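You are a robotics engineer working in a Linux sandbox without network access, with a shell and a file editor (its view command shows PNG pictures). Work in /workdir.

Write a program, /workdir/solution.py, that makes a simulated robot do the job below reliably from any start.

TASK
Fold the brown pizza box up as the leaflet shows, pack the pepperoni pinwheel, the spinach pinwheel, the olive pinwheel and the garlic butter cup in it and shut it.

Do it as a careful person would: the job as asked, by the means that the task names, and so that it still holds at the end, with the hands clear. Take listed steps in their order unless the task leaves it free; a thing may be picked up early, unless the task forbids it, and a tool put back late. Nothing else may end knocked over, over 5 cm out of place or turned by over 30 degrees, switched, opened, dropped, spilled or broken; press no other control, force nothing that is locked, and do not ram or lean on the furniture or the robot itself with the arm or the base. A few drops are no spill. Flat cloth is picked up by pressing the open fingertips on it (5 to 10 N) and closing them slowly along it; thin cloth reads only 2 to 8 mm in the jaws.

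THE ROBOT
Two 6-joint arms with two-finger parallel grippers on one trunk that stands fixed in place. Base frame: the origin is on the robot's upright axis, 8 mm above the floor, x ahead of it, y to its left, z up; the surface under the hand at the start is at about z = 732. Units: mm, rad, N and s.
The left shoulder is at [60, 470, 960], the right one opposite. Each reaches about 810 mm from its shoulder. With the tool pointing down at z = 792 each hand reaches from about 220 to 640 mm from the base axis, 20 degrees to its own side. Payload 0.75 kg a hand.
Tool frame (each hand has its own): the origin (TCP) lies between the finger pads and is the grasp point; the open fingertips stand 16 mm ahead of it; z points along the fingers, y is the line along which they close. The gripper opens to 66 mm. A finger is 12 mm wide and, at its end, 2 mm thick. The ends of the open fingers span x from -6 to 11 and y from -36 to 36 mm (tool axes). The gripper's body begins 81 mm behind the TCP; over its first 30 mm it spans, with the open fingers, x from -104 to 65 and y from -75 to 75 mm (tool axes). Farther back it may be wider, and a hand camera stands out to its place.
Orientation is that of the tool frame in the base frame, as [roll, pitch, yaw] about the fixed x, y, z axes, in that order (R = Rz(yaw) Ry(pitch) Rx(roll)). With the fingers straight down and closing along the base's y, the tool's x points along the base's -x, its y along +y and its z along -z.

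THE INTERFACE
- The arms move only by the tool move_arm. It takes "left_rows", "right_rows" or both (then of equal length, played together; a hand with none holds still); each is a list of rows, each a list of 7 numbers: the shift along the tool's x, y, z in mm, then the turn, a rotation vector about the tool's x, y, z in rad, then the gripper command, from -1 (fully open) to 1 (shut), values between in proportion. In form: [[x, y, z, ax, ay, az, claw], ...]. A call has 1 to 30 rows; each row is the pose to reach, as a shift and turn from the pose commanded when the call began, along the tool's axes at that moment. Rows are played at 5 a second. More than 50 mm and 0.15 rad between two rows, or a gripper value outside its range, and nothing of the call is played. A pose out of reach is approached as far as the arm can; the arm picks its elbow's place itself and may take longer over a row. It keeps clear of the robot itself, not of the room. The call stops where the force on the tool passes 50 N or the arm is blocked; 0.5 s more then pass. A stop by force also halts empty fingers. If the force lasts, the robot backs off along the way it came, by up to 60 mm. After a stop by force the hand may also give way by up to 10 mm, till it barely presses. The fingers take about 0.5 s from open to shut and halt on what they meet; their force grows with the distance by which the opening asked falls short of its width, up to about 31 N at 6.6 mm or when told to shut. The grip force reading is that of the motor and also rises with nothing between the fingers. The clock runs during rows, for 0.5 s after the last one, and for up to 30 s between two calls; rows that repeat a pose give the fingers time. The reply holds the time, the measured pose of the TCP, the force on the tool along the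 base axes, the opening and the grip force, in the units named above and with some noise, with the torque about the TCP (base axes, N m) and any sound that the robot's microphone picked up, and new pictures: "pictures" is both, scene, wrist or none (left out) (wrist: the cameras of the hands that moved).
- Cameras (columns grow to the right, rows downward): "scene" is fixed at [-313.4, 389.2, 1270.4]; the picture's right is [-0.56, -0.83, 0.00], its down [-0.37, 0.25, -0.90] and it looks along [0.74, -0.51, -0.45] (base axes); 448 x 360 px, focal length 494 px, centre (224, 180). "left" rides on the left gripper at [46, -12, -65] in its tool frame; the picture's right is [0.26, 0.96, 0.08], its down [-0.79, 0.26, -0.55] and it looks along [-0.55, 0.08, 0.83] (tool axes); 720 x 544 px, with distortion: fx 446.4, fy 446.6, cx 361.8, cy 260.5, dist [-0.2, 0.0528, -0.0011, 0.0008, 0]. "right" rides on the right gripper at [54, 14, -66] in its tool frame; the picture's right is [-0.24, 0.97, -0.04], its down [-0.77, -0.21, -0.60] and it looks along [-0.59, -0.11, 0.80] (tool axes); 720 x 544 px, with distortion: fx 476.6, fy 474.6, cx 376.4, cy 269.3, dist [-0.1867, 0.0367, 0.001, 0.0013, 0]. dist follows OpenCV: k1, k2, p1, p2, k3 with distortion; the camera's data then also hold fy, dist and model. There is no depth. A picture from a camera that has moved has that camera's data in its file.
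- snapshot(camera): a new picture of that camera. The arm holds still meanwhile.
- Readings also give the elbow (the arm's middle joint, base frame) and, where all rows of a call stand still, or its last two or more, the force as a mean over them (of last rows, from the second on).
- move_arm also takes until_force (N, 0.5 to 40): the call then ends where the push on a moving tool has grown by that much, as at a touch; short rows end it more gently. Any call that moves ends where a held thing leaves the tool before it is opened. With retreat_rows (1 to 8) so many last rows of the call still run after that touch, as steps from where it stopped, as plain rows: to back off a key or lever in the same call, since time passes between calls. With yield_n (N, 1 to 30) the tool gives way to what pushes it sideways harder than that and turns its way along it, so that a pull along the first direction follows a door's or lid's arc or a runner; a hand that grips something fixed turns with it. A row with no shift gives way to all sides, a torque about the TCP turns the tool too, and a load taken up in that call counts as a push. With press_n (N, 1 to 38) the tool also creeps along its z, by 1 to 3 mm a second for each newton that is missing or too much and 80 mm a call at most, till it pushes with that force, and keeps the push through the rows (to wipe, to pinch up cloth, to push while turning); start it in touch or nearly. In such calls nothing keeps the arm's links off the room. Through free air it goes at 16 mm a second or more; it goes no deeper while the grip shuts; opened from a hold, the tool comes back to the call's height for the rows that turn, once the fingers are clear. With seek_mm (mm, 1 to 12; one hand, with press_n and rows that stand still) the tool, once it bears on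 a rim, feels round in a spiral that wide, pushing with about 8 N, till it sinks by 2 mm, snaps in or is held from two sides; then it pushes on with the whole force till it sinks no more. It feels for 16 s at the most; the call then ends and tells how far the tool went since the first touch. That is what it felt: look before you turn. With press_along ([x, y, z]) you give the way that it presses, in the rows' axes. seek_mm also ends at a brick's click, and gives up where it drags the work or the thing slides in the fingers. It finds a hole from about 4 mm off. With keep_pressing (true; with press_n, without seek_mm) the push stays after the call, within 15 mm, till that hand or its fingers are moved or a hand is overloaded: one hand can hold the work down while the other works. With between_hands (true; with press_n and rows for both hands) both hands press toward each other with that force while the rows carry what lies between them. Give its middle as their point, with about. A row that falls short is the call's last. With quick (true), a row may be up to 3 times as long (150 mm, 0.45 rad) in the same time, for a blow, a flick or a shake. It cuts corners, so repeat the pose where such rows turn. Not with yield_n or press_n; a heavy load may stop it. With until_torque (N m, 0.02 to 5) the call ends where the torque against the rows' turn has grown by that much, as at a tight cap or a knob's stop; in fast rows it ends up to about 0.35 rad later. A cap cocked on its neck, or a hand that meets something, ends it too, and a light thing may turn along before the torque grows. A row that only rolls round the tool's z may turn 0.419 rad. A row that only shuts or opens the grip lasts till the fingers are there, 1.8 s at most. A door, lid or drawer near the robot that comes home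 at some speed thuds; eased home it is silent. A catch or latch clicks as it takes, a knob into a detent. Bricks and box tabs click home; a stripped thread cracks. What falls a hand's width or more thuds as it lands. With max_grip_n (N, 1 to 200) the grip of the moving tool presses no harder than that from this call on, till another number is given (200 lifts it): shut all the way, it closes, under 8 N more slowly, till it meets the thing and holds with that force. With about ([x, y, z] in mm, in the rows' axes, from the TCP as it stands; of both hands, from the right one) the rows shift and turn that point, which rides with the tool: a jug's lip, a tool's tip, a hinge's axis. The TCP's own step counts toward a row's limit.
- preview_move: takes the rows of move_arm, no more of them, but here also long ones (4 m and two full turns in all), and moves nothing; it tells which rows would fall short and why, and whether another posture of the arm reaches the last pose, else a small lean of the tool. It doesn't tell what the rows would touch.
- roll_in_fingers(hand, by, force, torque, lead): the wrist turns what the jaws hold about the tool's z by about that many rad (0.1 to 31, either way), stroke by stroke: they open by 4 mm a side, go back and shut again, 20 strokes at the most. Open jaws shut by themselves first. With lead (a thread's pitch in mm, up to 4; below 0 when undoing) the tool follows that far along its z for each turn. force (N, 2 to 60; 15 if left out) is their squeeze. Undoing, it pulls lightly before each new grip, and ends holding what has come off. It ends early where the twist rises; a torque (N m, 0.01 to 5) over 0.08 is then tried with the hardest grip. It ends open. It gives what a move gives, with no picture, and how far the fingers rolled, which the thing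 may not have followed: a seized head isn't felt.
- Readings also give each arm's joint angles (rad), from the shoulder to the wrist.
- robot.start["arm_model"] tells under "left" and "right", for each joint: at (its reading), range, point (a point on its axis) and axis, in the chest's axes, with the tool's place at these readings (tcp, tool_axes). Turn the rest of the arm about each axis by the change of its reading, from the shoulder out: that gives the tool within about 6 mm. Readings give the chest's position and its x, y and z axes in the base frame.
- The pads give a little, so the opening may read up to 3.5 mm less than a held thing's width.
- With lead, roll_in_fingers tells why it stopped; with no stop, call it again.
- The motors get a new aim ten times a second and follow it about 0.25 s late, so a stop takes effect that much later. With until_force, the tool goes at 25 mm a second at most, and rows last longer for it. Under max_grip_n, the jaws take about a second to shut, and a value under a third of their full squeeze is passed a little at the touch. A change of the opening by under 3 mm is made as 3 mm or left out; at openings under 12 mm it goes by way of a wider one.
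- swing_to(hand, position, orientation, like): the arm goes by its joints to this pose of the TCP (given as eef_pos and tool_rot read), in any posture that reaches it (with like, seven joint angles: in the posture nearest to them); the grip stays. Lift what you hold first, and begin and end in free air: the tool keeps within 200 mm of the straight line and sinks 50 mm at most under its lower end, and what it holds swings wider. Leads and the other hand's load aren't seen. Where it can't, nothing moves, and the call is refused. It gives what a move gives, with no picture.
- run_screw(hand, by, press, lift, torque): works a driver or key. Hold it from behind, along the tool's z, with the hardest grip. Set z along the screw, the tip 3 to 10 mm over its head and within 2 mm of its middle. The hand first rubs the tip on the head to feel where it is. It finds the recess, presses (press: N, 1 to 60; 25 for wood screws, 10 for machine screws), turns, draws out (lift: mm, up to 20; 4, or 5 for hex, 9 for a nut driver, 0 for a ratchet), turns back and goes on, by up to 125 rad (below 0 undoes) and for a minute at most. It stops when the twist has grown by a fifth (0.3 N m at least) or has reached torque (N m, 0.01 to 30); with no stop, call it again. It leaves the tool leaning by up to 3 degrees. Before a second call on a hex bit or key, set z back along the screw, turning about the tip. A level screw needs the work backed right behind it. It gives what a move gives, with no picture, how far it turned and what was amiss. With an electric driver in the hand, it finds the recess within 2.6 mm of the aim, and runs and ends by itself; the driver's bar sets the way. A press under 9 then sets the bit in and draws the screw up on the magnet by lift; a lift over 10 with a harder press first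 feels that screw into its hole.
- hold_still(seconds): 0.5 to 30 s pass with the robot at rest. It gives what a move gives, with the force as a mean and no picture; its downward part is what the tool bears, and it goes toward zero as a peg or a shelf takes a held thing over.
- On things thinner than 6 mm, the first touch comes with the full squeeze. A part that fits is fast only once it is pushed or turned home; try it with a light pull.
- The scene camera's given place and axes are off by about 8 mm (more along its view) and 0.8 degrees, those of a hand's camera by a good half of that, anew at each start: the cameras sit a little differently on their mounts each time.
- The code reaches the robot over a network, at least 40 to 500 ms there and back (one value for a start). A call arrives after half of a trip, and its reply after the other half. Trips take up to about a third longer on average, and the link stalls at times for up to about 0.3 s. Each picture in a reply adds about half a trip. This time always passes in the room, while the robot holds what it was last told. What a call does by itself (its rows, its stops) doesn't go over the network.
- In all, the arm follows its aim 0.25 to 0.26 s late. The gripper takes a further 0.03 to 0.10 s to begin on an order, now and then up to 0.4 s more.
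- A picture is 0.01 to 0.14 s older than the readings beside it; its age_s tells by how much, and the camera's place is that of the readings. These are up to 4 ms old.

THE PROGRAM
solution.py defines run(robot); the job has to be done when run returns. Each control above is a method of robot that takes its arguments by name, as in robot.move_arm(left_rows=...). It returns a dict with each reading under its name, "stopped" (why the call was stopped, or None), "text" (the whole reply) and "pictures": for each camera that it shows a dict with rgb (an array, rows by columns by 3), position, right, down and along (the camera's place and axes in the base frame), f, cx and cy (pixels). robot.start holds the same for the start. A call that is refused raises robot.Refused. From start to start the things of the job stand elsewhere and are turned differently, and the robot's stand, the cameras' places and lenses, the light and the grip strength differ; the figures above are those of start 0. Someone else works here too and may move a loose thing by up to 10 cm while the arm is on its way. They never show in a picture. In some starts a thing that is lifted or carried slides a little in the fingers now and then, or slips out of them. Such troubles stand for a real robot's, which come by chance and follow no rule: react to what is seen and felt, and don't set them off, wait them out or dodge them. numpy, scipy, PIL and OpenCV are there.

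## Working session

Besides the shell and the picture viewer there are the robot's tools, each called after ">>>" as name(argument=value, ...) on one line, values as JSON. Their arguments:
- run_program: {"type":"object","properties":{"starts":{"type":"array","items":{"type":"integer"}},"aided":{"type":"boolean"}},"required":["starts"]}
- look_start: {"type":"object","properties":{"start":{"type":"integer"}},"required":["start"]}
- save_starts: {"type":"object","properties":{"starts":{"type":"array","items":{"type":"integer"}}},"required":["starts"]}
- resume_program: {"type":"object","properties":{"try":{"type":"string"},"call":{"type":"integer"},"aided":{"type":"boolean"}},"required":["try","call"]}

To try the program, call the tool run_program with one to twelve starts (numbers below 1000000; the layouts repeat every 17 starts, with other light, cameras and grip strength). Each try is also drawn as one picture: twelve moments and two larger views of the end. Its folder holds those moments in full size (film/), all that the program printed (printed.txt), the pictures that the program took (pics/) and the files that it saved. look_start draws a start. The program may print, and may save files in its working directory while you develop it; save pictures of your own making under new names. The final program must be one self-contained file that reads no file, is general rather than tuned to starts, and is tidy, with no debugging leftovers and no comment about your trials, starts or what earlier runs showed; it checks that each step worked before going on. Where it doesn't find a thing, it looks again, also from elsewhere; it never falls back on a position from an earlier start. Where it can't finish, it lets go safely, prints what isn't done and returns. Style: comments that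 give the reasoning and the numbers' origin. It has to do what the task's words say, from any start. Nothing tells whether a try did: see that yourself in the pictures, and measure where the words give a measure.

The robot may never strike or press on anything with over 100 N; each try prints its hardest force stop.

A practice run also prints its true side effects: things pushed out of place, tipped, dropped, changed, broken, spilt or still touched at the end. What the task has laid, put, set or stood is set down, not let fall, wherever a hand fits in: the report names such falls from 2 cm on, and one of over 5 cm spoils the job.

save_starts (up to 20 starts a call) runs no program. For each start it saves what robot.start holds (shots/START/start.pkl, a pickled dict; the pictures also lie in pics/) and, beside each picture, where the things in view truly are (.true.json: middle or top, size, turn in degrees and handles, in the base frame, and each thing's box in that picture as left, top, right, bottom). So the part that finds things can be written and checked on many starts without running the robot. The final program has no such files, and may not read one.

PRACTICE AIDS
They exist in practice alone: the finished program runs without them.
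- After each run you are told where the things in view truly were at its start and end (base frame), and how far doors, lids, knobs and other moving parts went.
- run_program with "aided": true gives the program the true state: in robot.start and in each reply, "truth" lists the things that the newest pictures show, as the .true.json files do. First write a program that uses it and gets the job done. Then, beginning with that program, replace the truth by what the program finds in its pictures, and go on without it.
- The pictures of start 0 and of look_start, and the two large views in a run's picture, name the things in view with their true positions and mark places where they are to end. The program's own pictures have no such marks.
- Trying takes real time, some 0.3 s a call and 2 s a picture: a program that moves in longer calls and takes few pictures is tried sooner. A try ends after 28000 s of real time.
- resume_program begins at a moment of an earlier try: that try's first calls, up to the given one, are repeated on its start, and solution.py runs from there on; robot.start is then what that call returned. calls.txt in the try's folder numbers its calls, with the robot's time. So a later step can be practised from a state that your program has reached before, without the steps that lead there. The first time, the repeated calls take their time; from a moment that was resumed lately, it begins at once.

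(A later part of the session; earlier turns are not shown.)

```bash
cd /workdir && ls && wc -l src/*.py dev/*.py
```

```text
dev
dev_v1
mk
mock
pics
pr
runs
sheet
shots
solution.py
src
src_v1
start0
tab.py
v
    91 src/10_geom.py
   241 src/20_arm.py
   145 src/30_cam.py
   113 src/40_box.py
   166 src/50_see.py
    69 src/60_food.py
   139 src/70_job.py
   342 src/75_fold.py
   167 src/80_pack.py
    59 src/90_run.py
    10 dev/a1.py
    17 dev/a2.py
    23 dev/a3.py
    16 dev/a4.py
    23 dev/a5.py
    14 dev/a6.py
    36 dev/a7.py
    41 dev/base0.py
    75 dev/cal_tmp.py
    10 dev/cam0.py
    38 dev/dbg.py
    62 dev/dev.py
    11 dev/e1.py
    33 dev/e2.py
    27 dev/e3.py
    34 dev/e4.py
    26 dev/e5.py
     1 dev/exp.py
    57 dev/fit0.py
    31 dev/kin.py
    21 dev/lib.py
    17 dev/mosaic.py
    12 dev/r1.py
     2 dev/s5.py
    13 dev/stat1.py
    35 dev/survey_exp.py
    11 dev/t_food.py
     9 dev/t_init.py
    13 dev/t_track.py
     8 dev/t_z.py
    13 dev/top.py
  2271 total
```

```bash
cd /workdir && cat src/10_geom.py src/20_arm.py
```

```text
from contextlib import contextmanager, suppress

import cv2
import numpy as np
from scipy.optimize import least_squares
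from scipy.spatial.transform import Rotation

HANDS = ("left", "right")
X, Y, Z = np.eye(3)
LEVEL = X + Y  # as a factor, it drops the height


class Failed(Exception):
    """A step could not be finished; the text says which."""


# --------------------------------------------------------------------------- geometry

def vec(*values):
    return np.array(values, float)


def unit(v):
    return v / (np.linalg.norm(v, axis=-1, keepdims=True) + 1e-12)


def dot(a, b):
    return (a * b).sum(-1)


def norm(v):
    return np.linalg.norm(v, axis=-1)


def sin(degrees):
    return np.sin(np.radians(degrees))


def cos(degrees):
    return np.cos(np.radians(degrees))


def rot(rotvec):
    return cv2.Rodrigues(np.asarray(rotvec, float))[0]


def turn(axis, degrees):
    return rot(np.asarray(axis, float) * np.radians(degrees))


def rotvec(matrix):
    return Rotation.from_matrix(matrix).as_rotvec()


def frame(axes=np.eye(3), origin=(0, 0, 0)):
    """A rigid pose as a 4 x 4 matrix."""
    pose = np.eye(4)
    pose[:3, :3], pose[:3, 3] = axes, origin
    return pose


def shift(by):
    return frame(origin=by)


def inverse(pose):
    return frame(pose[:3, :3].T, -pose[:3, :3].T @ pose[:3, 3])


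def apply(pose, points):
    return np.asarray(points, float) @ pose[:3, :3].T + pose[:3, 3]


def nudge(change):
    """A small pose change from three shifts in mm and three turns in mrad."""
    return frame(rot(change[3:6] / 1000), change[:3])


def hinge(point, axis, degrees):
    """The turn about a line."""
    axes = turn(axis, degrees)
    return frame(axes, point - axes @ point)


def pointing(along, camera_side):
    """Tool axes with the fingers along one direction and the camera toward another."""
    z = unit(np.asarray(along, float))
    y = unit(np.cross(z, camera_side))
    return np.column_stack([np.cross(y, z), y, z])


# --------------------------------------------------------------------------- arms

OPEN = 66.0
WRIST_TO_TOOL = 200
TIP = vec(3, 0, 16.2)  # middle of the shut fingertips in the tool frame


def tip_at(point, axes, side=0.0):
    """The tool pose that puts a fingertip, `side` mm along the tool's y, on a point."""
    return frame(axes, np.asarray(point, float) - axes @ (TIP + side * Y))


class Arm:
    """Kinematics of one arm, with the errors of its joints.

    Joint angles are always as the motors read them. `read_pose` is the pose that the robot
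    would report for them, `pose` the true one, which differs by the joints' zero offsets.
    """

    JOINTS = [0, 1, 3, 4, 5, 6]  # the third of the seven readings is a dummy
    # A joint stops short of its command by sag * load + direction * (drag + load_drag * |load|),
    # in rad, with the load of gravity in N m. Fitted to free moves; the rest is about 1 mm.
    SAG = vec(0, 3.2, 1.6, 12, 2.5, 0) / 1000
    DRAG = vec(2.8, 9, 5.3, 1.9, 4, 2) / 1000
    LOAD_DRAG = vec(0, 1.4, 0.5, 2.2, 0, 0) / 1000
    STIFFNESS = vec(150, 195, 300, 50, 120, 30)  # N m / rad, from pressing on the table

    def __init__(self, name, start):
        model, chest = start["arm_model"][name], np.array(start["chest position"])
        self.name, self.side = name, 1 if name == "left" else -1
        self.zero = np.array(model["at"])[self.JOINTS]
        self.limits = np.array(model["range"])[self.JOINTS] + [0.08, -0.08]
        self.limits[2, 0] = 0.3  # the elbow is straight at 0.2 rad
        self.points = np.array(model["point"])[self.JOINTS] + chest
        self.axes = unit(np.array(model["axis"])[self.JOINTS])
        self.tool = frame(rot(rotvec(np.array(model["tool_axes"]).T)), model["tcp"] + chest)
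        self.offsets = np.zeros(6)
        self.read(start)
        self.command = self.read_pose(self.q)  # the pose that the robot was last told
        self.aim = self.q.copy()  # where the joints are meant to be
        self.heading = np.zeros(6)  # which way each joint went last, -1 to 1
        self.trim = np.zeros(6)  # what the friction model has lately been found to miss
        self.push = np.zeros(3)  # the force that the tool is meant to exert
        self.opening = OPEN

    def read(self, reply):
        read = frame(Rotation.from_euler("xyz", reply[self.name + "_tool_rot"]).as_matrix(),
                     reply[self.name + "_eef_pos"])
        # The pose is reported more finely than the angles, so these are refined from it.
        angles = np.array(reply[self.name + "_joint angles"])[self.JOINTS]
        self.q = self._solve(read, angles, limited=False)[0]
        self.gap = reply[self.name + "_finger_gap"]

    def _chain(self, q):
        """The tool's pose, and each joint's point and axis."""
        axes, origin, points, directions = np.eye(3), np.zeros(3), [], []
        for point, axis, angle in zip(self.points, self.axes, q - self.zero):
            points.append(axes @ point + origin)
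            directions.append(axes @ axis)
            axes = axes @ rot(axis * angle)
            origin = points[-1] - axes @ point
        return frame(axes, origin) @ self.tool, np.array(points), np.array(directions)

    def read_pose(self, q):
        return self._chain(q)[0]

    def pose(self, q=None):
        return self.read_pose((self.q if q is None else q) + self.offsets)

    def _solve(self, target, q, limited=True):
        lever = WRIST_TO_TOOL  # weighs turns against shifts
        for _ in range(40):
            pose, points, axes = self._chain(q)
            error = np.r_[target[:3, 3] - pose[:3, 3], lever * rotvec(target[:3, :3] @ pose[:3, :3].T)]
            if np.linalg.norm(error) < 0.05:
                break
            jacobian = np.vstack([np.cross(axes, pose[:3, 3] - points).T, lever * axes.T])
            step = np.linalg.solve(jacobian.T @ jacobian + 30 * np.eye(6), jacobian.T @ error)
            q = q + step / max(1, np.abs(step).max() / 0.4)
            if limited:
                q = np.clip(q, *self.limits.T)
        return q, np.linalg.norm(error)

    def solve(self, target, near=None):
        """Joint angles for a true pose, and by how many mm they miss it."""
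        if near is not None:
            q, miss = self._solve(target, near + self.offsets)
            return q - self.offsets, miss
        for roll in (0, 2, -2):
            q, miss = self.solve(target, vec(0.7, 0.4, 1.2, 0, 1.2, roll))
            if miss < 0.1:
                break
        return q, miss

    def reaches(self, pose):
        return self.solve(pose)[1] < 0.1

    def lead(self, q, heading, push):
        """How far the command has to lie beyond q to get there and exert this force."""
        pose, points, axes = self._chain(q)
        # Upper arm, forearm and hand: the last joint that bears each, its kg and its middle.
        links = ((1, 0.8, 0.4 * points[1] + 0.6 * points[2]), (2, 0.75, 0.4 * points[2] + 0.6 * points[4]),
                 (5, 0.95, apply(pose, (15, 0, -125))))
        load = sum(9.81e-3 * mass * np.cross(axes, middle - points)[:, 2] * (np.arange(6) <= last)
                   for last, mass, middle in links)
        torque = np.cross(axes, apply(pose, TIP) - points) @ push / 1000
        return self.SAG * load + heading * (self.DRAG + self.LOAD_DRAG * np.abs(load)) + torque / self.STIFFNESS


class Way:
    """A way for one arm from where it is meant to be, as steps of joint angles, opening and force."""

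    def __init__(self, arm):
        self.arm = arm
        self.steps = [np.r_[arm.aim, arm.opening, arm.push]]

    def _add(self, angles, opening, push):
        before = self.steps[-1][6:]
        after = np.r_[before[0] if opening is None else opening, before[1:] if push is None else push]
        for count, q in enumerate(angles, 1):
            self.steps.append(np.r_[q, before + (after - before) * count / len(angles)])
        return self

    def _reach(self, pose, near):
        q, miss = self.arm.solve(pose, near)
        if miss > 3:
            raise Failed(f"the {self.arm.name} hand cannot reach {pose[:3, 3].round()}")
        return q

    def line(self, pose, speed=100, opening=None, push=None):
        """Straight to a true pose at so many mm/s; a turn counts by what it moves at 120 mm."""
        q = self.steps[-1][:6]
        begin = self.arm.pose(q)
        move, spin = pose[:3, 3] - begin[:3, 3], rotvec(begin[:3, :3].T @ pose[:3, :3])
        count = int(max(np.linalg.norm(move), 120 * np.linalg.norm(spin)) * ROWS_PER_S / speed) + 1
        angles = []
        for part in np.arange(1, count + 1) / count:
            q = self._reach(frame(begin[:3, :3] @ rot(spin * part), begin[:3, 3] + move * part), q)
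            angles.append(q)
        return self._add(angles, opening, push)

    def through(self, poses, push=None):
        """One row for each true pose, so that two hands can keep in step."""
        angles = [self.steps[-1][:6]]
        for pose in poses:
            angles.append(self._reach(pose, angles[-1]))
        return self._add(angles[1:], None, push)

    def swing(self, pose, opening=None):
        """By the joints to a true pose; for free air, where the wrist may have to unwind."""
        begin, end = self.steps[-1][:6], self._reach(pose, None)
        count = int(np.abs(end - begin).max() / 0.1) + 1
        return self._add(np.linspace(begin, end, count + 1)[1:], opening, np.zeros(3))

    def stay(self, rows=2, opening=None, push=None):
        return self._add([self.steps[-1][:6]] * rows, opening, push)

    def by(self, move, speed=100, opening=None, push=None):
        return self.line(shift(move) @ self.end, speed, opening, push)

    @property
    def end(self):
        return self.arm.pose(self.steps[-1][:6])


ROWS_PER_S, ROWS_PER_CALL = 5, 30


class Rig:
    """Plays ways on the robot and keeps the arms' readings."""

    def __init__(self, robot):
        self.robot = robot
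        self.arms = {name: Arm(name, robot.start) for name in HANDS}
        self.reply = robot.start
        self.heard = ""

    def _call(self, control, **arguments):
        try:
            self.reply = control(**arguments)
        except self.robot.Refused as refusal:
            raise Failed(f"a move was refused: {refusal}") from None
        self.heard += self.reply["text"]
        for arm in self.arms.values():
            arm.read(self.reply)
        if self.reply["stopped"] or "out of reach" in self.reply["text"]:
            raise Failed(self.reply["stopped"] or "a pose was out of reach")

    def anchor(self):
        """Rows count from a command that is never reported and that any stop changes, for both arms.

        A short absolute move makes it known.
        """
        for arm in self.arms.values():
            target = shift(3 * Z) @ arm.read_pose(arm.q)
            angles = Rotation.from_matrix(target[:3, :3]).as_euler("xyz")
            self._call(self.robot.swing_to, hand=arm.name, position=target[:3, 3].tolist(),
                       orientation=angles.tolist(), like=np.insert(arm.q, 2, 0).tolist())
            arm.command, arm.aim, arm.trim, arm.push = target, arm.q.copy(), np.zeros(6), np.zeros(3)

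    @staticmethod
    def _commands(way, length):
        """The commands, as joint angles and opening, that make the arm follow a way."""
        arm, steps = way.arm, way.steps + way.steps[-1:] * (length - len(way.steps))
        commands = [np.r_[arm._solve(arm.command, arm.aim, limited=False)[0], arm.opening]]
        for before, step in zip(steps, steps[1:]):
            change = step[:6] - before[:6]
            arm.heading = np.clip(arm.heading + change / 0.002, -1, 1)
            arm.trim = arm.trim * np.exp(-np.abs(change).max() / 0.3)
            commands.append(np.r_[step[:6] + arm.lead(step[:6], arm.heading, step[7:]) + arm.trim, step[6]])
        arm.aim, arm.opening, arm.push = steps[-1][:6], steps[-1][6], steps[-1][7:]
        return np.array(commands)

    def play(self, *ways, **options):
        """Plays one way, or one for each arm together."""
        length = max(len(way.steps) for way in ways)
        commands = {way.arm: self._commands(way, length) for way in ways}
        rows = {arm: [] for arm in commands}
        for index in range(1, length):
            jumps = [inverse(arm.read_pose(c[index - 1, :6])) @ arm.read_pose(c[index, :6])
                     for arm, c in commands.items()]
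            # A row may be 50 mm and 0.15 rad long.
            parts = 1 + int(max(max(np.linalg.norm(jump[:3, 3]) / 45, np.linalg.norm(rotvec(jump[:3, :3])) / 0.14)
                                for jump in jumps))
            for arm, c in commands.items():
                rows[arm] += [(arm.read_pose(row[:6]), row[6])
                              for row in np.linspace(c[index - 1], c[index], parts + 1)[1:]]
        for first in range(0, len(rows[ways[0].arm]), ROWS_PER_CALL):
            call = {}
            for arm in rows:
                batch, back = rows[arm][first:first + ROWS_PER_CALL], inverse(arm.command)
                call[arm.name + "_rows"] = [
                    np.r_[(back @ pose)[:3, 3], rotvec((back @ pose)[:3, :3]),
                          np.clip(1 - 2 * opening / OPEN, -1, 1)].tolist() for pose, opening in batch]
                arm.command = batch[-1][0]
            self._call(self.robot.move_arm, **call, **options)

    def wait(self, seconds):
        self._call(self.robot.hold_still, seconds=seconds)
```

```bash
cd /workdir && cat src/30_cam.py src/40_box.py src/50_see.py
```

```text
# --------------------------------------------------------------------------- cameras

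BUSY = 0.05


def sample(image, pixels, outside=0):
    if not pixels.size:
        return np.zeros(pixels.shape[:-1] + image.shape[2:])
    return cv2.remap(image, np.asarray(pixels, np.float32).reshape(len(pixels), -1, 2), None, cv2.INTER_LINEAR,
                     borderValue=outside).reshape(pixels.shape[:-1] + image.shape[2:])


def peak(profiles):
    """For each row of odd length: the place of its maximum from the middle, to a fraction, and its height."""
    rows, index = np.arange(len(profiles)), profiles[:, 1:-1].argmax(1) + 1
    before, top, after = (profiles[rows, index + k] for k in (-1, 0, 1))
    fraction = np.clip(0.5 * (before - after) / (before - 2 * top + after - 1e-9), -1, 1)
    return index + fraction - profiles.shape[1] // 2, top


def reported_pose(picture):
    axes = np.column_stack([picture["right"], picture["down"], picture["along"]])
    return frame(rot(rotvec(axes)), picture["position"])


class View:
    """One picture with its lens and the camera's pose."""

    def __init__(self, picture):
        self.rgb = cv2.GaussianBlur(picture["rgb"].astype(np.float32), (0, 0), 0.8)
        self.focal = vec(picture["f"], picture.get("fy", picture["f"]))
        self.centre = vec(picture["cx"], picture["cy"])
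        self.dist = np.array(picture.get("dist", np.zeros(5)), float)
        self.pose = reported_pose(picture)
        logs = np.log(self.rgb + 8)
        self.warmth = logs[..., 0] - logs[..., 2]  # tells brown card from the grey table, in shade too
        self.light = logs.mean(2)
        self.busy = cv2.GaussianBlur(np.hypot(*np.gradient(self.light)), (0, 0), 2)
        # The robot is dark and grey; what it hides tells nothing. Thin dark lines are shadows.
        dark = (self.rgb.max(2) < np.where(self.warmth < 0.25, 70, 45)).astype(np.float32)
        self.dark = cv2.dilate(cv2.erode(dark, np.ones((9, 9))), np.ones((15, 15)))
        self.blind = self.dark.copy()

    def project(self, points, pose=None):
        local = apply(inverse(self.pose if pose is None else pose), points)
        x, y = (local[..., k] / np.maximum(local[..., 2], 1) for k in (0, 1))
        k1, k2, p1, p2 = self.dist[:4]
        r2 = np.minimum(x * x + y * y, 2.5)  # the lens model holds no farther out
        gain = 1 + k1 * r2 + k2 * r2 * r2
        bent = np.stack([x * gain + 2 * p1 * x * y + p2 * (r2 + 2 * x * x),
                         y * gain + 2 * p2 * x * y + p1 * (r2 + 2 * y * y)], -1)
        return np.clip(bent * self.focal + self.centre, -5000, 5000)

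    def at(self, image, points):
        """A picture's values where points show in it; NaN where they do not."""
        pixels = self.project(points)
        return np.where(sample(self.blind, pixels, 1) > 0, np.nan, sample(image, pixels))

    def across(self, points, tangents, pose=None):
        """The pixels of points on edges, and the unit normals of those edges in the picture."""
        pixels = self.project(points, pose)
        along = unit(self.project(points + 0.2 * tangents, pose) - pixels)
        return pixels, np.column_stack([along[:, 1], -along[:, 0]])


def finger_outline(side, gap):
    """Points and tangents on the three edges that outline a fingertip for its camera (tool frame).

    The corners and slopes were fitted to pictures of the fingers from many camera mounts.
    """
    near, far = vec(8, gap / 2 + 0.15, 16.2), vec(-2, gap / 2 + 0.15, 16.2)
    edges = ((far + 36 * vec(-0.34, 0.09, -1), far, 14), (far, near, 8),
             (near + 2 * Y, near + 2 * Y + 30 * vec(0.22, 0.41, -1), 14))
    points = np.vstack([a + (b - a) * np.linspace(0.1, 0.9, count)[:, None] for a, b, count in edges])
    tangents = np.vstack([np.tile(unit(b - a), (count, 1)) for a, b, count in edges])
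    return points * (1, side, 1), tangents * (1, side, 1) * side


def finger_hull(side, gap, step=10):
    """The four corners of a finger's cross-section, every so many mm from its tip (tool frame)."""
    return np.array([(x, side * (gap / 2 + y), TIP[2] - back) for back in range(0, 61, step)
                     for x in (-2 - 0.34 * back - 0.5 * max(0, back - 40), 8 + 0.22 * back)
                     for y in (0.09 * back, 2 + 0.41 * back)])


class HandCamera:
    """A hand's camera and how it sits on the tool."""

    def __init__(self, rig, arm):
        self.rig, self.arm = rig, arm
        self.reported_mount = inverse(arm.read_pose(arm.q)) @ reported_pose(rig.reply["pictures"][arm.name])
        self.mount = self.reported_mount

    def view(self, picture):
        view = View(picture)
        view.camera, view.gap = self, self.arm.gap
        view.q = self.arm._solve(view.pose @ inverse(self.reported_mount), self.arm.q, limited=False)[0]
        self.place(view)
        return view

    def place(self, view):
        """Gives a view the true pose of its camera and masks the fingers in it."""
        view.pose = self.arm.pose(view.q) @ self.mount
        view.blind[:] = 0
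        for side in (1, -1):
            corners = view.project(finger_hull(side, view.gap), self.mount).astype(np.int32)
            for first in range(0, len(corners) - 4, 4):
                cv2.fillConvexPoly(view.blind, cv2.convexHull(corners[first:first + 8]), 1)
        view.blind = np.maximum(cv2.dilate(view.blind, np.ones((11, 11))), view.dark)

    def look(self):
        return self.view(self.rig.robot.snapshot(camera=self.arm.name)["pictures"][self.arm.name])

    def vantage(self, target, roll=0, short=200, height=480):
        """The tool pose that looks at a point with the wrist so many mm short of it and above it."""
        shoulder = self.arm.points[0] * LEVEL
        out = (target - shoulder) * LEVEL
        wrist = shoulder + unit(out) * np.clip(min(norm(out), 640) - short, 230, 520) + (target[2] + height) * Z
        wrist[0] = min(wrist[0], 470)  # short of the leaflet
        eye = wrist
        for _ in range(6):
            along = unit(target - eye)
            axes = pointing(along, (shoulder - wrist) * LEVEL - 300 * Z) @ pointing(self.mount[:3, 2], X).T
            axes = turn(along, roll) @ axes
            pose = frame(axes, wrist + WRIST_TO_TOOL * axes[:, 2])
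            eye = apply(pose, self.mount[:3, 3])
        return pose

    def finger_edges(self, view):
        """Where the fingertips' outlines are in a picture: points, their pixels and the edges' normals."""
        found = []
        for side in (1, -1):
            points, tangents = finger_outline(side, view.gap)
            pixels, normals = view.across(points, tangents, self.mount)
            # The reported mount is off by up to 10 mm, which is 50 px at the fingertips.
            moved = pixels + np.mgrid[-56:57:2, -56:57:2].reshape(2, -1).T[:, None]
            contrast = sample(view.light, moved + 4 * normals) - sample(view.light, moved - 4 * normals)
            pixels = moved[np.clip(contrast, -0.5, 0.5).sum(1).argmax()]
            profiles = sample(view.rgb.max(2), pixels[:, None] + normals[:, None] * np.arange(-12, 13)[:, None])
            offset, height = peak(profiles[:, 2:] - profiles[:, :-2])
            clear = height > 15
            found.append((points[clear], (pixels + normals * offset[:, None])[clear], normals[clear]))
        return [np.vstack(part) for part in zip(*found)]


# --------------------------------------------------------------------------- the box

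# The box's frame: the origin is the middle of its floor, half way through the card; x points to
# the side that is far from the robot, y to the front wall, z up. All figures are those of the
# flat blank, measured in rectified pictures.
HALF_CARD = 1.5
SIDE, SIDE_EDGE = 91.0, 141.5
EAR = 93.5
FRONT, WALL_TOP, INNER, INNER_EDGE = 97.0, 147.3, 154.4, 202.0
BACK, LID, FLAP, FLAP_EDGE = -97.0, -147.5, -329.0, -371.0
WING, WING_EDGE = 86.3, 128.2


def _panels():
    """Name: (parent, a point on the crease, its axis, the convex outline, the outline's cut edges)."""
    def band(x0, y0, x1, y1):
        return [(-x0, y0), (x0, y0), (x1, y1), (-x1, y1)]

    panels = {
        "floor": (None, (0, 0), X, band(SIDE, BACK, SIDE, FRONT), ()),
        "front": ("floor", (0, FRONT), X, band(92.5, FRONT, 92.5, WALL_TOP), (1, 3)),
        "top": ("front", (0, WALL_TOP), X, band(88, WALL_TOP, 88, INNER), ()),
        "inner": ("top", (0, INNER), X, band(88, INNER, 85.5, INNER_EDGE), (1, 2, 3)),
        "back": ("floor", (0, BACK), -X, band(SIDE, BACK, SIDE, LID), (1, 3)),
        "lid": ("back", (0, LID), -X, band(WING, LID, WING, FLAP), ()),
        "flap": ("lid", (0, FLAP), -X, band(81, FLAP, 70, FLAP_EDGE), (1, 2, 3)),
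    }
    for name, s in (("far", 1), ("near", -1)):
        half = {
            "side": ("floor", (SIDE, 0), -s * Y, [(SIDE, -EAR), (SIDE_EDGE, -EAR), (SIDE_EDGE, EAR), (SIDE, EAR)], (1,)),
            "front ear": (name + " side", (0, EAR), X,
                          [(94, EAR), (139.3, EAR), (139.3, 133), (130, 152), (94, 152)], (1, 2, 3, 4)),
            "back ear": (name + " side", (0, -EAR), -X,
                         [(94, -EAR), (139.3, -EAR), (139.3, -131), (130, -150), (94, -150)], (1, 2, 3, 4)),
            "tab": ("inner", (0, INNER_EDGE), X, [(33, INNER_EDGE), (67, INNER_EDGE), (67, 205), (33, 205)], (2,)),
            "wing": ("lid", (WING, 0), -s * Y, [(WING, -322), (WING, -152.5), (101, -160), (112, -171), (121, -185),
                                                (WING_EDGE, -200), (WING_EDGE, -305.7)], (1, 2, 3, 4, 5, 6)),
        }
        for part, (parent, point, axis, outline, cuts) in half.items():
            panels[f"{name} {part}"] = (parent, (s * point[0], point[1]), axis, [(s * x, y) for x, y in outline], cuts)
    return panels


class Panel:
    """A flat piece of card, in the frame of the flat blank."""

    def __init__(self, parent, point, axis, outline, cuts):
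        self.parent, self.point, self.axis = parent, vec(*point, 0), axis
        self.corners = np.array([(x, y, 0.0) for x, y in outline])
        sides = np.roll(self.corners, -1, 0) - self.corners
        normals = unit(np.cross(sides, Z))
        normals *= np.sign(dot(self.corners - self.corners.mean(0), normals))[:, None]
        # The panel is where normal . point <= bound for all its faces, the two broad ones last.
        self.normals = np.vstack([normals, Z, -Z])
        self.bounds = np.r_[dot(self.corners, normals), HALF_CARD, HALF_CARD]
        counts = (np.linalg.norm(sides, axis=1) / RIM_STEP).astype(int)
        side = np.repeat(np.arange(len(sides)), counts)
        part = np.concatenate([(np.arange(count) + 0.5) / max(count, 1) for count in counts])
        self.rim = self.corners[side] + sides[side] * part[:, None]
        self.rim_normals, self.rim_is_cut = normals[side], np.isin(side, cuts)

    def outside_by(self, points):
        """How far points in the panel's plane lie outside its outline; below 0 inside."""
        return (points @ self.normals[:-2].T - self.bounds[:-2]).max(-1)

    def depth(self, eye, rays):
        """How far along each ray the panel is met; infinite where it is missed."""
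        slopes = rays @ self.normals.T + 1e-12
        crossings = (self.bounds - self.normals @ eye) / slopes
        enter, leave = np.where(slopes < 0, crossings, 0).max(-1), np.where(slopes > 0, crossings, np.inf).min(-1)
        return np.where(enter < leave, enter, np.inf)


RIM_STEP = 5  # mm between the points of an outline
PANELS = {name: Panel(*data) for name, data in _panels().items()}


def hanging_on(creases):
    """The panels that these creases move."""
    names = list(creases)
    for name, panel in PANELS.items():
        if panel.parent in names and name not in names:
            names.append(name)
    return names


class Box:
    """Where the box stands, and how far each crease is folded, in degrees."""

    def __init__(self, pose, angles=None):
        self.pose = pose
        self.angles = dict(angles or dict.fromkeys(PANELS, 0.0))

    def folded(self, angles):
        return Box(self.pose, {**self.angles, **angles})

    def slid(self, x, y, yaw):
        return Box(self.pose @ frame(turn(Z, yaw), (x, y, 0)), self.angles)

    def panel(self, name):
        """The pose that takes a panel from the flat blank to where it is."""
        panel = PANELS[name]
        if panel.parent is None:
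            return self.pose
        return self.panel(panel.parent) @ hinge(panel.point, panel.axis, self.angles[name])

    def depth(self, eye, points):
        """How far from the eye the nearest card is, looking toward each point."""
        rays, poses = unit(points - eye), {name: self.panel(name) for name in PANELS}
        return np.min([PANELS[name].depth(apply(inverse(pose), eye), rays @ pose[:3, :3])
                       for name, pose in poses.items()], 0)


# --------------------------------------------------------------------------- seeing the box

WARMTH_STEP = 0.25  # card is about 0.38 warmer than the table; this much counts as a clear edge


class Outline:
    """The edges that a view should show of some panels, if the box were as given.

    Most are seen against the table. Others are cut edges that stand before more card; these
    have no step in colour, but their corrugation shows as a dashed line.
    """

    def __init__(self, view, box, names=PANELS):
        eye, parts = view.pose[:3, 3], []
        for name in names:
            panel, pose = PANELS[name], box.panel(name)
            out = unit(np.cross(np.cross(Z, panel.rim_normals), panel.rim - apply(inverse(pose), eye)))
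            out *= np.where(dot(out, panel.rim_normals) < 0, -1, 1)[:, None]
            local = panel.rim + HALF_CARD * np.sign(out[:, 2:]) * Z  # the face whose edge shows farther out
            parts.append(([name] * len(local), local, apply(pose, local), apply(pose, panel.rim),
                          out @ pose[:3, :3].T, panel.rim_is_cut))
        name, local, points, middles, out, cut = (np.concatenate(part) for part in zip(*parts))
        own, beside, beyond = box.depth(eye, np.stack([middles, points + out, points + 5 * out])) - norm(middles - eye)
        free = np.isinf(beside) & np.isinf(beyond)
        self.view, self.names, self.local, self.points, self.out = view, name[free], local[free], points[free], out[free]
        self.dashed = middles[cut & ~free & (own > -5) & (beside > 8) & (middles[:, 2] > box.pose[2, 3] + 8)]

    def steps(self, width, moves=np.eye(4), every=1):
        """For each point, from -1 to 1, how clearly card ends within so many mm; NaN where it is not in sight."""
        warmth = [self.view.at(self.view.warmth, apply_all(moves, (self.points + side * width * self.out)[::every]))
                  for side in (-1, 1)]
        return np.clip((warmth[0] - warmth[1]) / WARMTH_STEP, -1, 1)

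    def support(self):
        """For each point in sight, from 0 to 1, how well the picture bears it out."""
        steps = np.mean([self.steps(width) for width in (1.5, 3, 5)], 0)
        values = np.r_[steps, self.view.at(self.view.busy, self.dashed) / BUSY]
        return np.clip(values[np.isfinite(values)], 0, 1)

    def measure(self, reach):
        """Which points have an edge within so many pixels, where that is, and its normal."""
        pixels = self.view.project(self.points)
        normals = unit(self.view.project(self.points + 0.2 * self.out) - pixels)
        tangents = np.cross(self.out, unit(self.points - self.view.pose[:3, 3]))
        across = self.view.across(self.points, tangents)[1]
        normals = across * np.sign(dot(across, normals))[:, None]
        line = pixels[:, None] + normals[:, None] * np.arange(-reach - 1.0, reach + 2)[:, None]
        warmth, blind = sample(self.view.warmth, line), sample(self.view.blind, line, 1) > 0
        offset, height = peak((warmth[:, :-2] - warmth[:, 2:]) * ~(blind[:, :-2] | blind[:, 2:]))
        found = (height > 0.05) & ~blind[:, reach - 2:reach + 5].any(1)
        return found, (pixels + normals * offset[:, None])[found], normals[found]


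def apply_all(poses, points):
    return points @ np.swapaxes(poses[..., :3, :3], -1, -2) + poses[..., None, :3, 3]


def search(views, box, reach, spin, names=PANELS):
    """Slides the box by up to (x, y) mm and turns it by up to so many degrees, to where its outline fits best."""
    span = vec(*np.broadcast_to(reach, 2), spin)
    for step in (16, 6, 2):
        if span[0] < step:
            continue
        outlines = [Outline(view, box, names) for view in views]
        steps = vec(step, step, step / 4)  # a degree moves the blank's ends by about 4 mm
        counts = np.ceil(span / steps)
        grid = np.stack(np.meshgrid(*(np.arange(-n, n + 1) for n in counts)), -1).reshape(-1, 3)
        scores = -0.6 * norm(grid / counts)  # what no edge tells stays as it was
        for first in range(0, len(grid), 2000):
            moves = np.array([box.slid(*by).pose for by in grid[first:first + 2000] * steps]) @ inverse(box.pose)
            for outline in outlines:
                scores[first:first + 2000] += np.nansum(outline.steps(0.8 * step, moves, 1 + step // 6) - 0.3, 1)
        box, span = box.slid(*grid[scores.argmax()] * steps), 1.2 * steps
    return box


def scan(views, box, name, low, high):
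    """The box with one crease at the angle that the views bear out best."""
    def score(angle):
        trial = box.folded({name: angle})
        return sum((Outline(view, trial, hanging_on([name])).support() - 0.35).sum() for view in views)

    return box.folded({name: max(np.arange(low, high + 1, 3.0), key=score)})


def refine(views, box, doubt):
    """Fits the box's place, which is in doubt by so many mm, and its folded creases to the edges."""
    creases = [name for name, angle in box.angles.items() if abs(angle) > 1]
    spread = np.r_[doubt, doubt, doubt / 3, [4] * len(creases)]

    def changed(x):
        return box.slid(*x[:3]).folded({name: box.angles[name] + by for name, by in zip(creases, x[3:])})

    def misses(x):
        trial, parts = changed(x), [3 * x / spread]
        poses = {name: trial.panel(name) for name in PANELS}
        for outline, (found, pixels, normals) in edges:
            points = apply_all(np.array([poses[name] for name in outline.names[found]]), outline.local[found, None])
            parts.append(dot(outline.view.project(points[:, 0]) - pixels, normals))
        return np.concatenate(parts)

    x = np.zeros(len(spread))
    for reach in (14, 6):
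        outlines = [Outline(view, changed(x)) for view in views]
        edges = [(outline, outline.measure(reach)) for outline in outlines if len(outline.points)]
        edges = [edge for edge in edges if edge[1][0].any()]
        x = least_squares(misses, x, loss="soft_l1", f_scale=reach / 6, max_nfev=10).x
    return changed(x)


def borne_out(views, box, names=PANELS, points=30):
    """Whether enough of these panels' edges are in sight, and most of them where they should be."""
    support = np.concatenate([Outline(view, box, names).support() for view in views])
    return len(support) >= points and support.mean() > 0.6


def fit_box(views, box, creases, reach):
    """The box as the views show it, or None. It may be off by `reach` mm, and these creases anywhere in their ranges."""
    box = search(views, box, reach, reach / 5, [name for name in PANELS if name not in hanging_on(creases)])
    for name, (low, high) in creases.items():
        box = scan(views, box, name, low, high)
    box = refine(views, box, min(reach, 10))
    if borne_out(views, box) and all(borne_out(views, box, hanging_on([name]), 10) for name in creases):
        return box
    return None


def calibrate(cameras, surveys):
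    """Fits the joints' offsets, the cameras' mounts and the table's height to views of the flat blank.

    Each survey is a box and the views of it while it lay there; the boxes are put right too.
    The fingertips in the pictures tie each camera to its hand.
    """
    # How far off these are as a rule: six joints in mrad, the mount in mm and mrad, then the height and places.
    spread = np.r_[np.tile([8, 6, 6, 25, 25, 25, 3.5, 3.5, 3.5, 6, 6, 6], 2), [50] * (1 + 3 * len(surveys))]
    guesses = [box.pose for box, _ in surveys]
    sightings = [(box, view, view.camera.finger_edges(view)) for box, views in surveys for view in views]

    def adopt(x):
        for camera, own in zip(cameras, x[:24].reshape(2, 12)):
            camera.arm.offsets, camera.mount = own[:6] / 1000, camera.reported_mount @ nudge(own[6:])
        for (box, _), guess, by in zip(surveys, guesses, x[25:].reshape(-1, 3)):
            box.pose = Box(shift(x[24] * Z) @ guess).slid(*by).pose
        for _, view, _ in sightings:
            view.pose = view.camera.arm.pose(view.q) @ view.camera.mount

    def misses(x):
        adopt(x)
        parts = [2 * scale * x / spread]
        for (box, view, fingers), (outline, (found, pixels, normals)) in zip(sightings, edges):
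            parts.append(dot(view.project(apply(box.pose, outline.local[found])) - pixels, normals))
            parts.append(0.3 * dot(view.project(fingers[0], view.camera.mount) - fingers[1], fingers[2]))
        return np.concatenate(parts)

    # At first the views disagree by some centimetres, so each finds the blank by itself.
    outlines = [Outline(view, search([view], box, 64, 8)) for box, view, _ in sightings]
    x = np.zeros(len(spread))
    for reach, scale in ((24, 8), (16, 3), (8, 1.5), (5, 0.7)):
        edges = [(outline, outline.measure(reach)) for outline in outlines]
        x = least_squares(misses, x, loss="soft_l1", f_scale=scale, max_nfev=12).x
        adopt(x)
        for _, view, _ in sightings:
            view.camera.place(view)
        outlines = [Outline(view, box) for box, view, _ in sightings]
```

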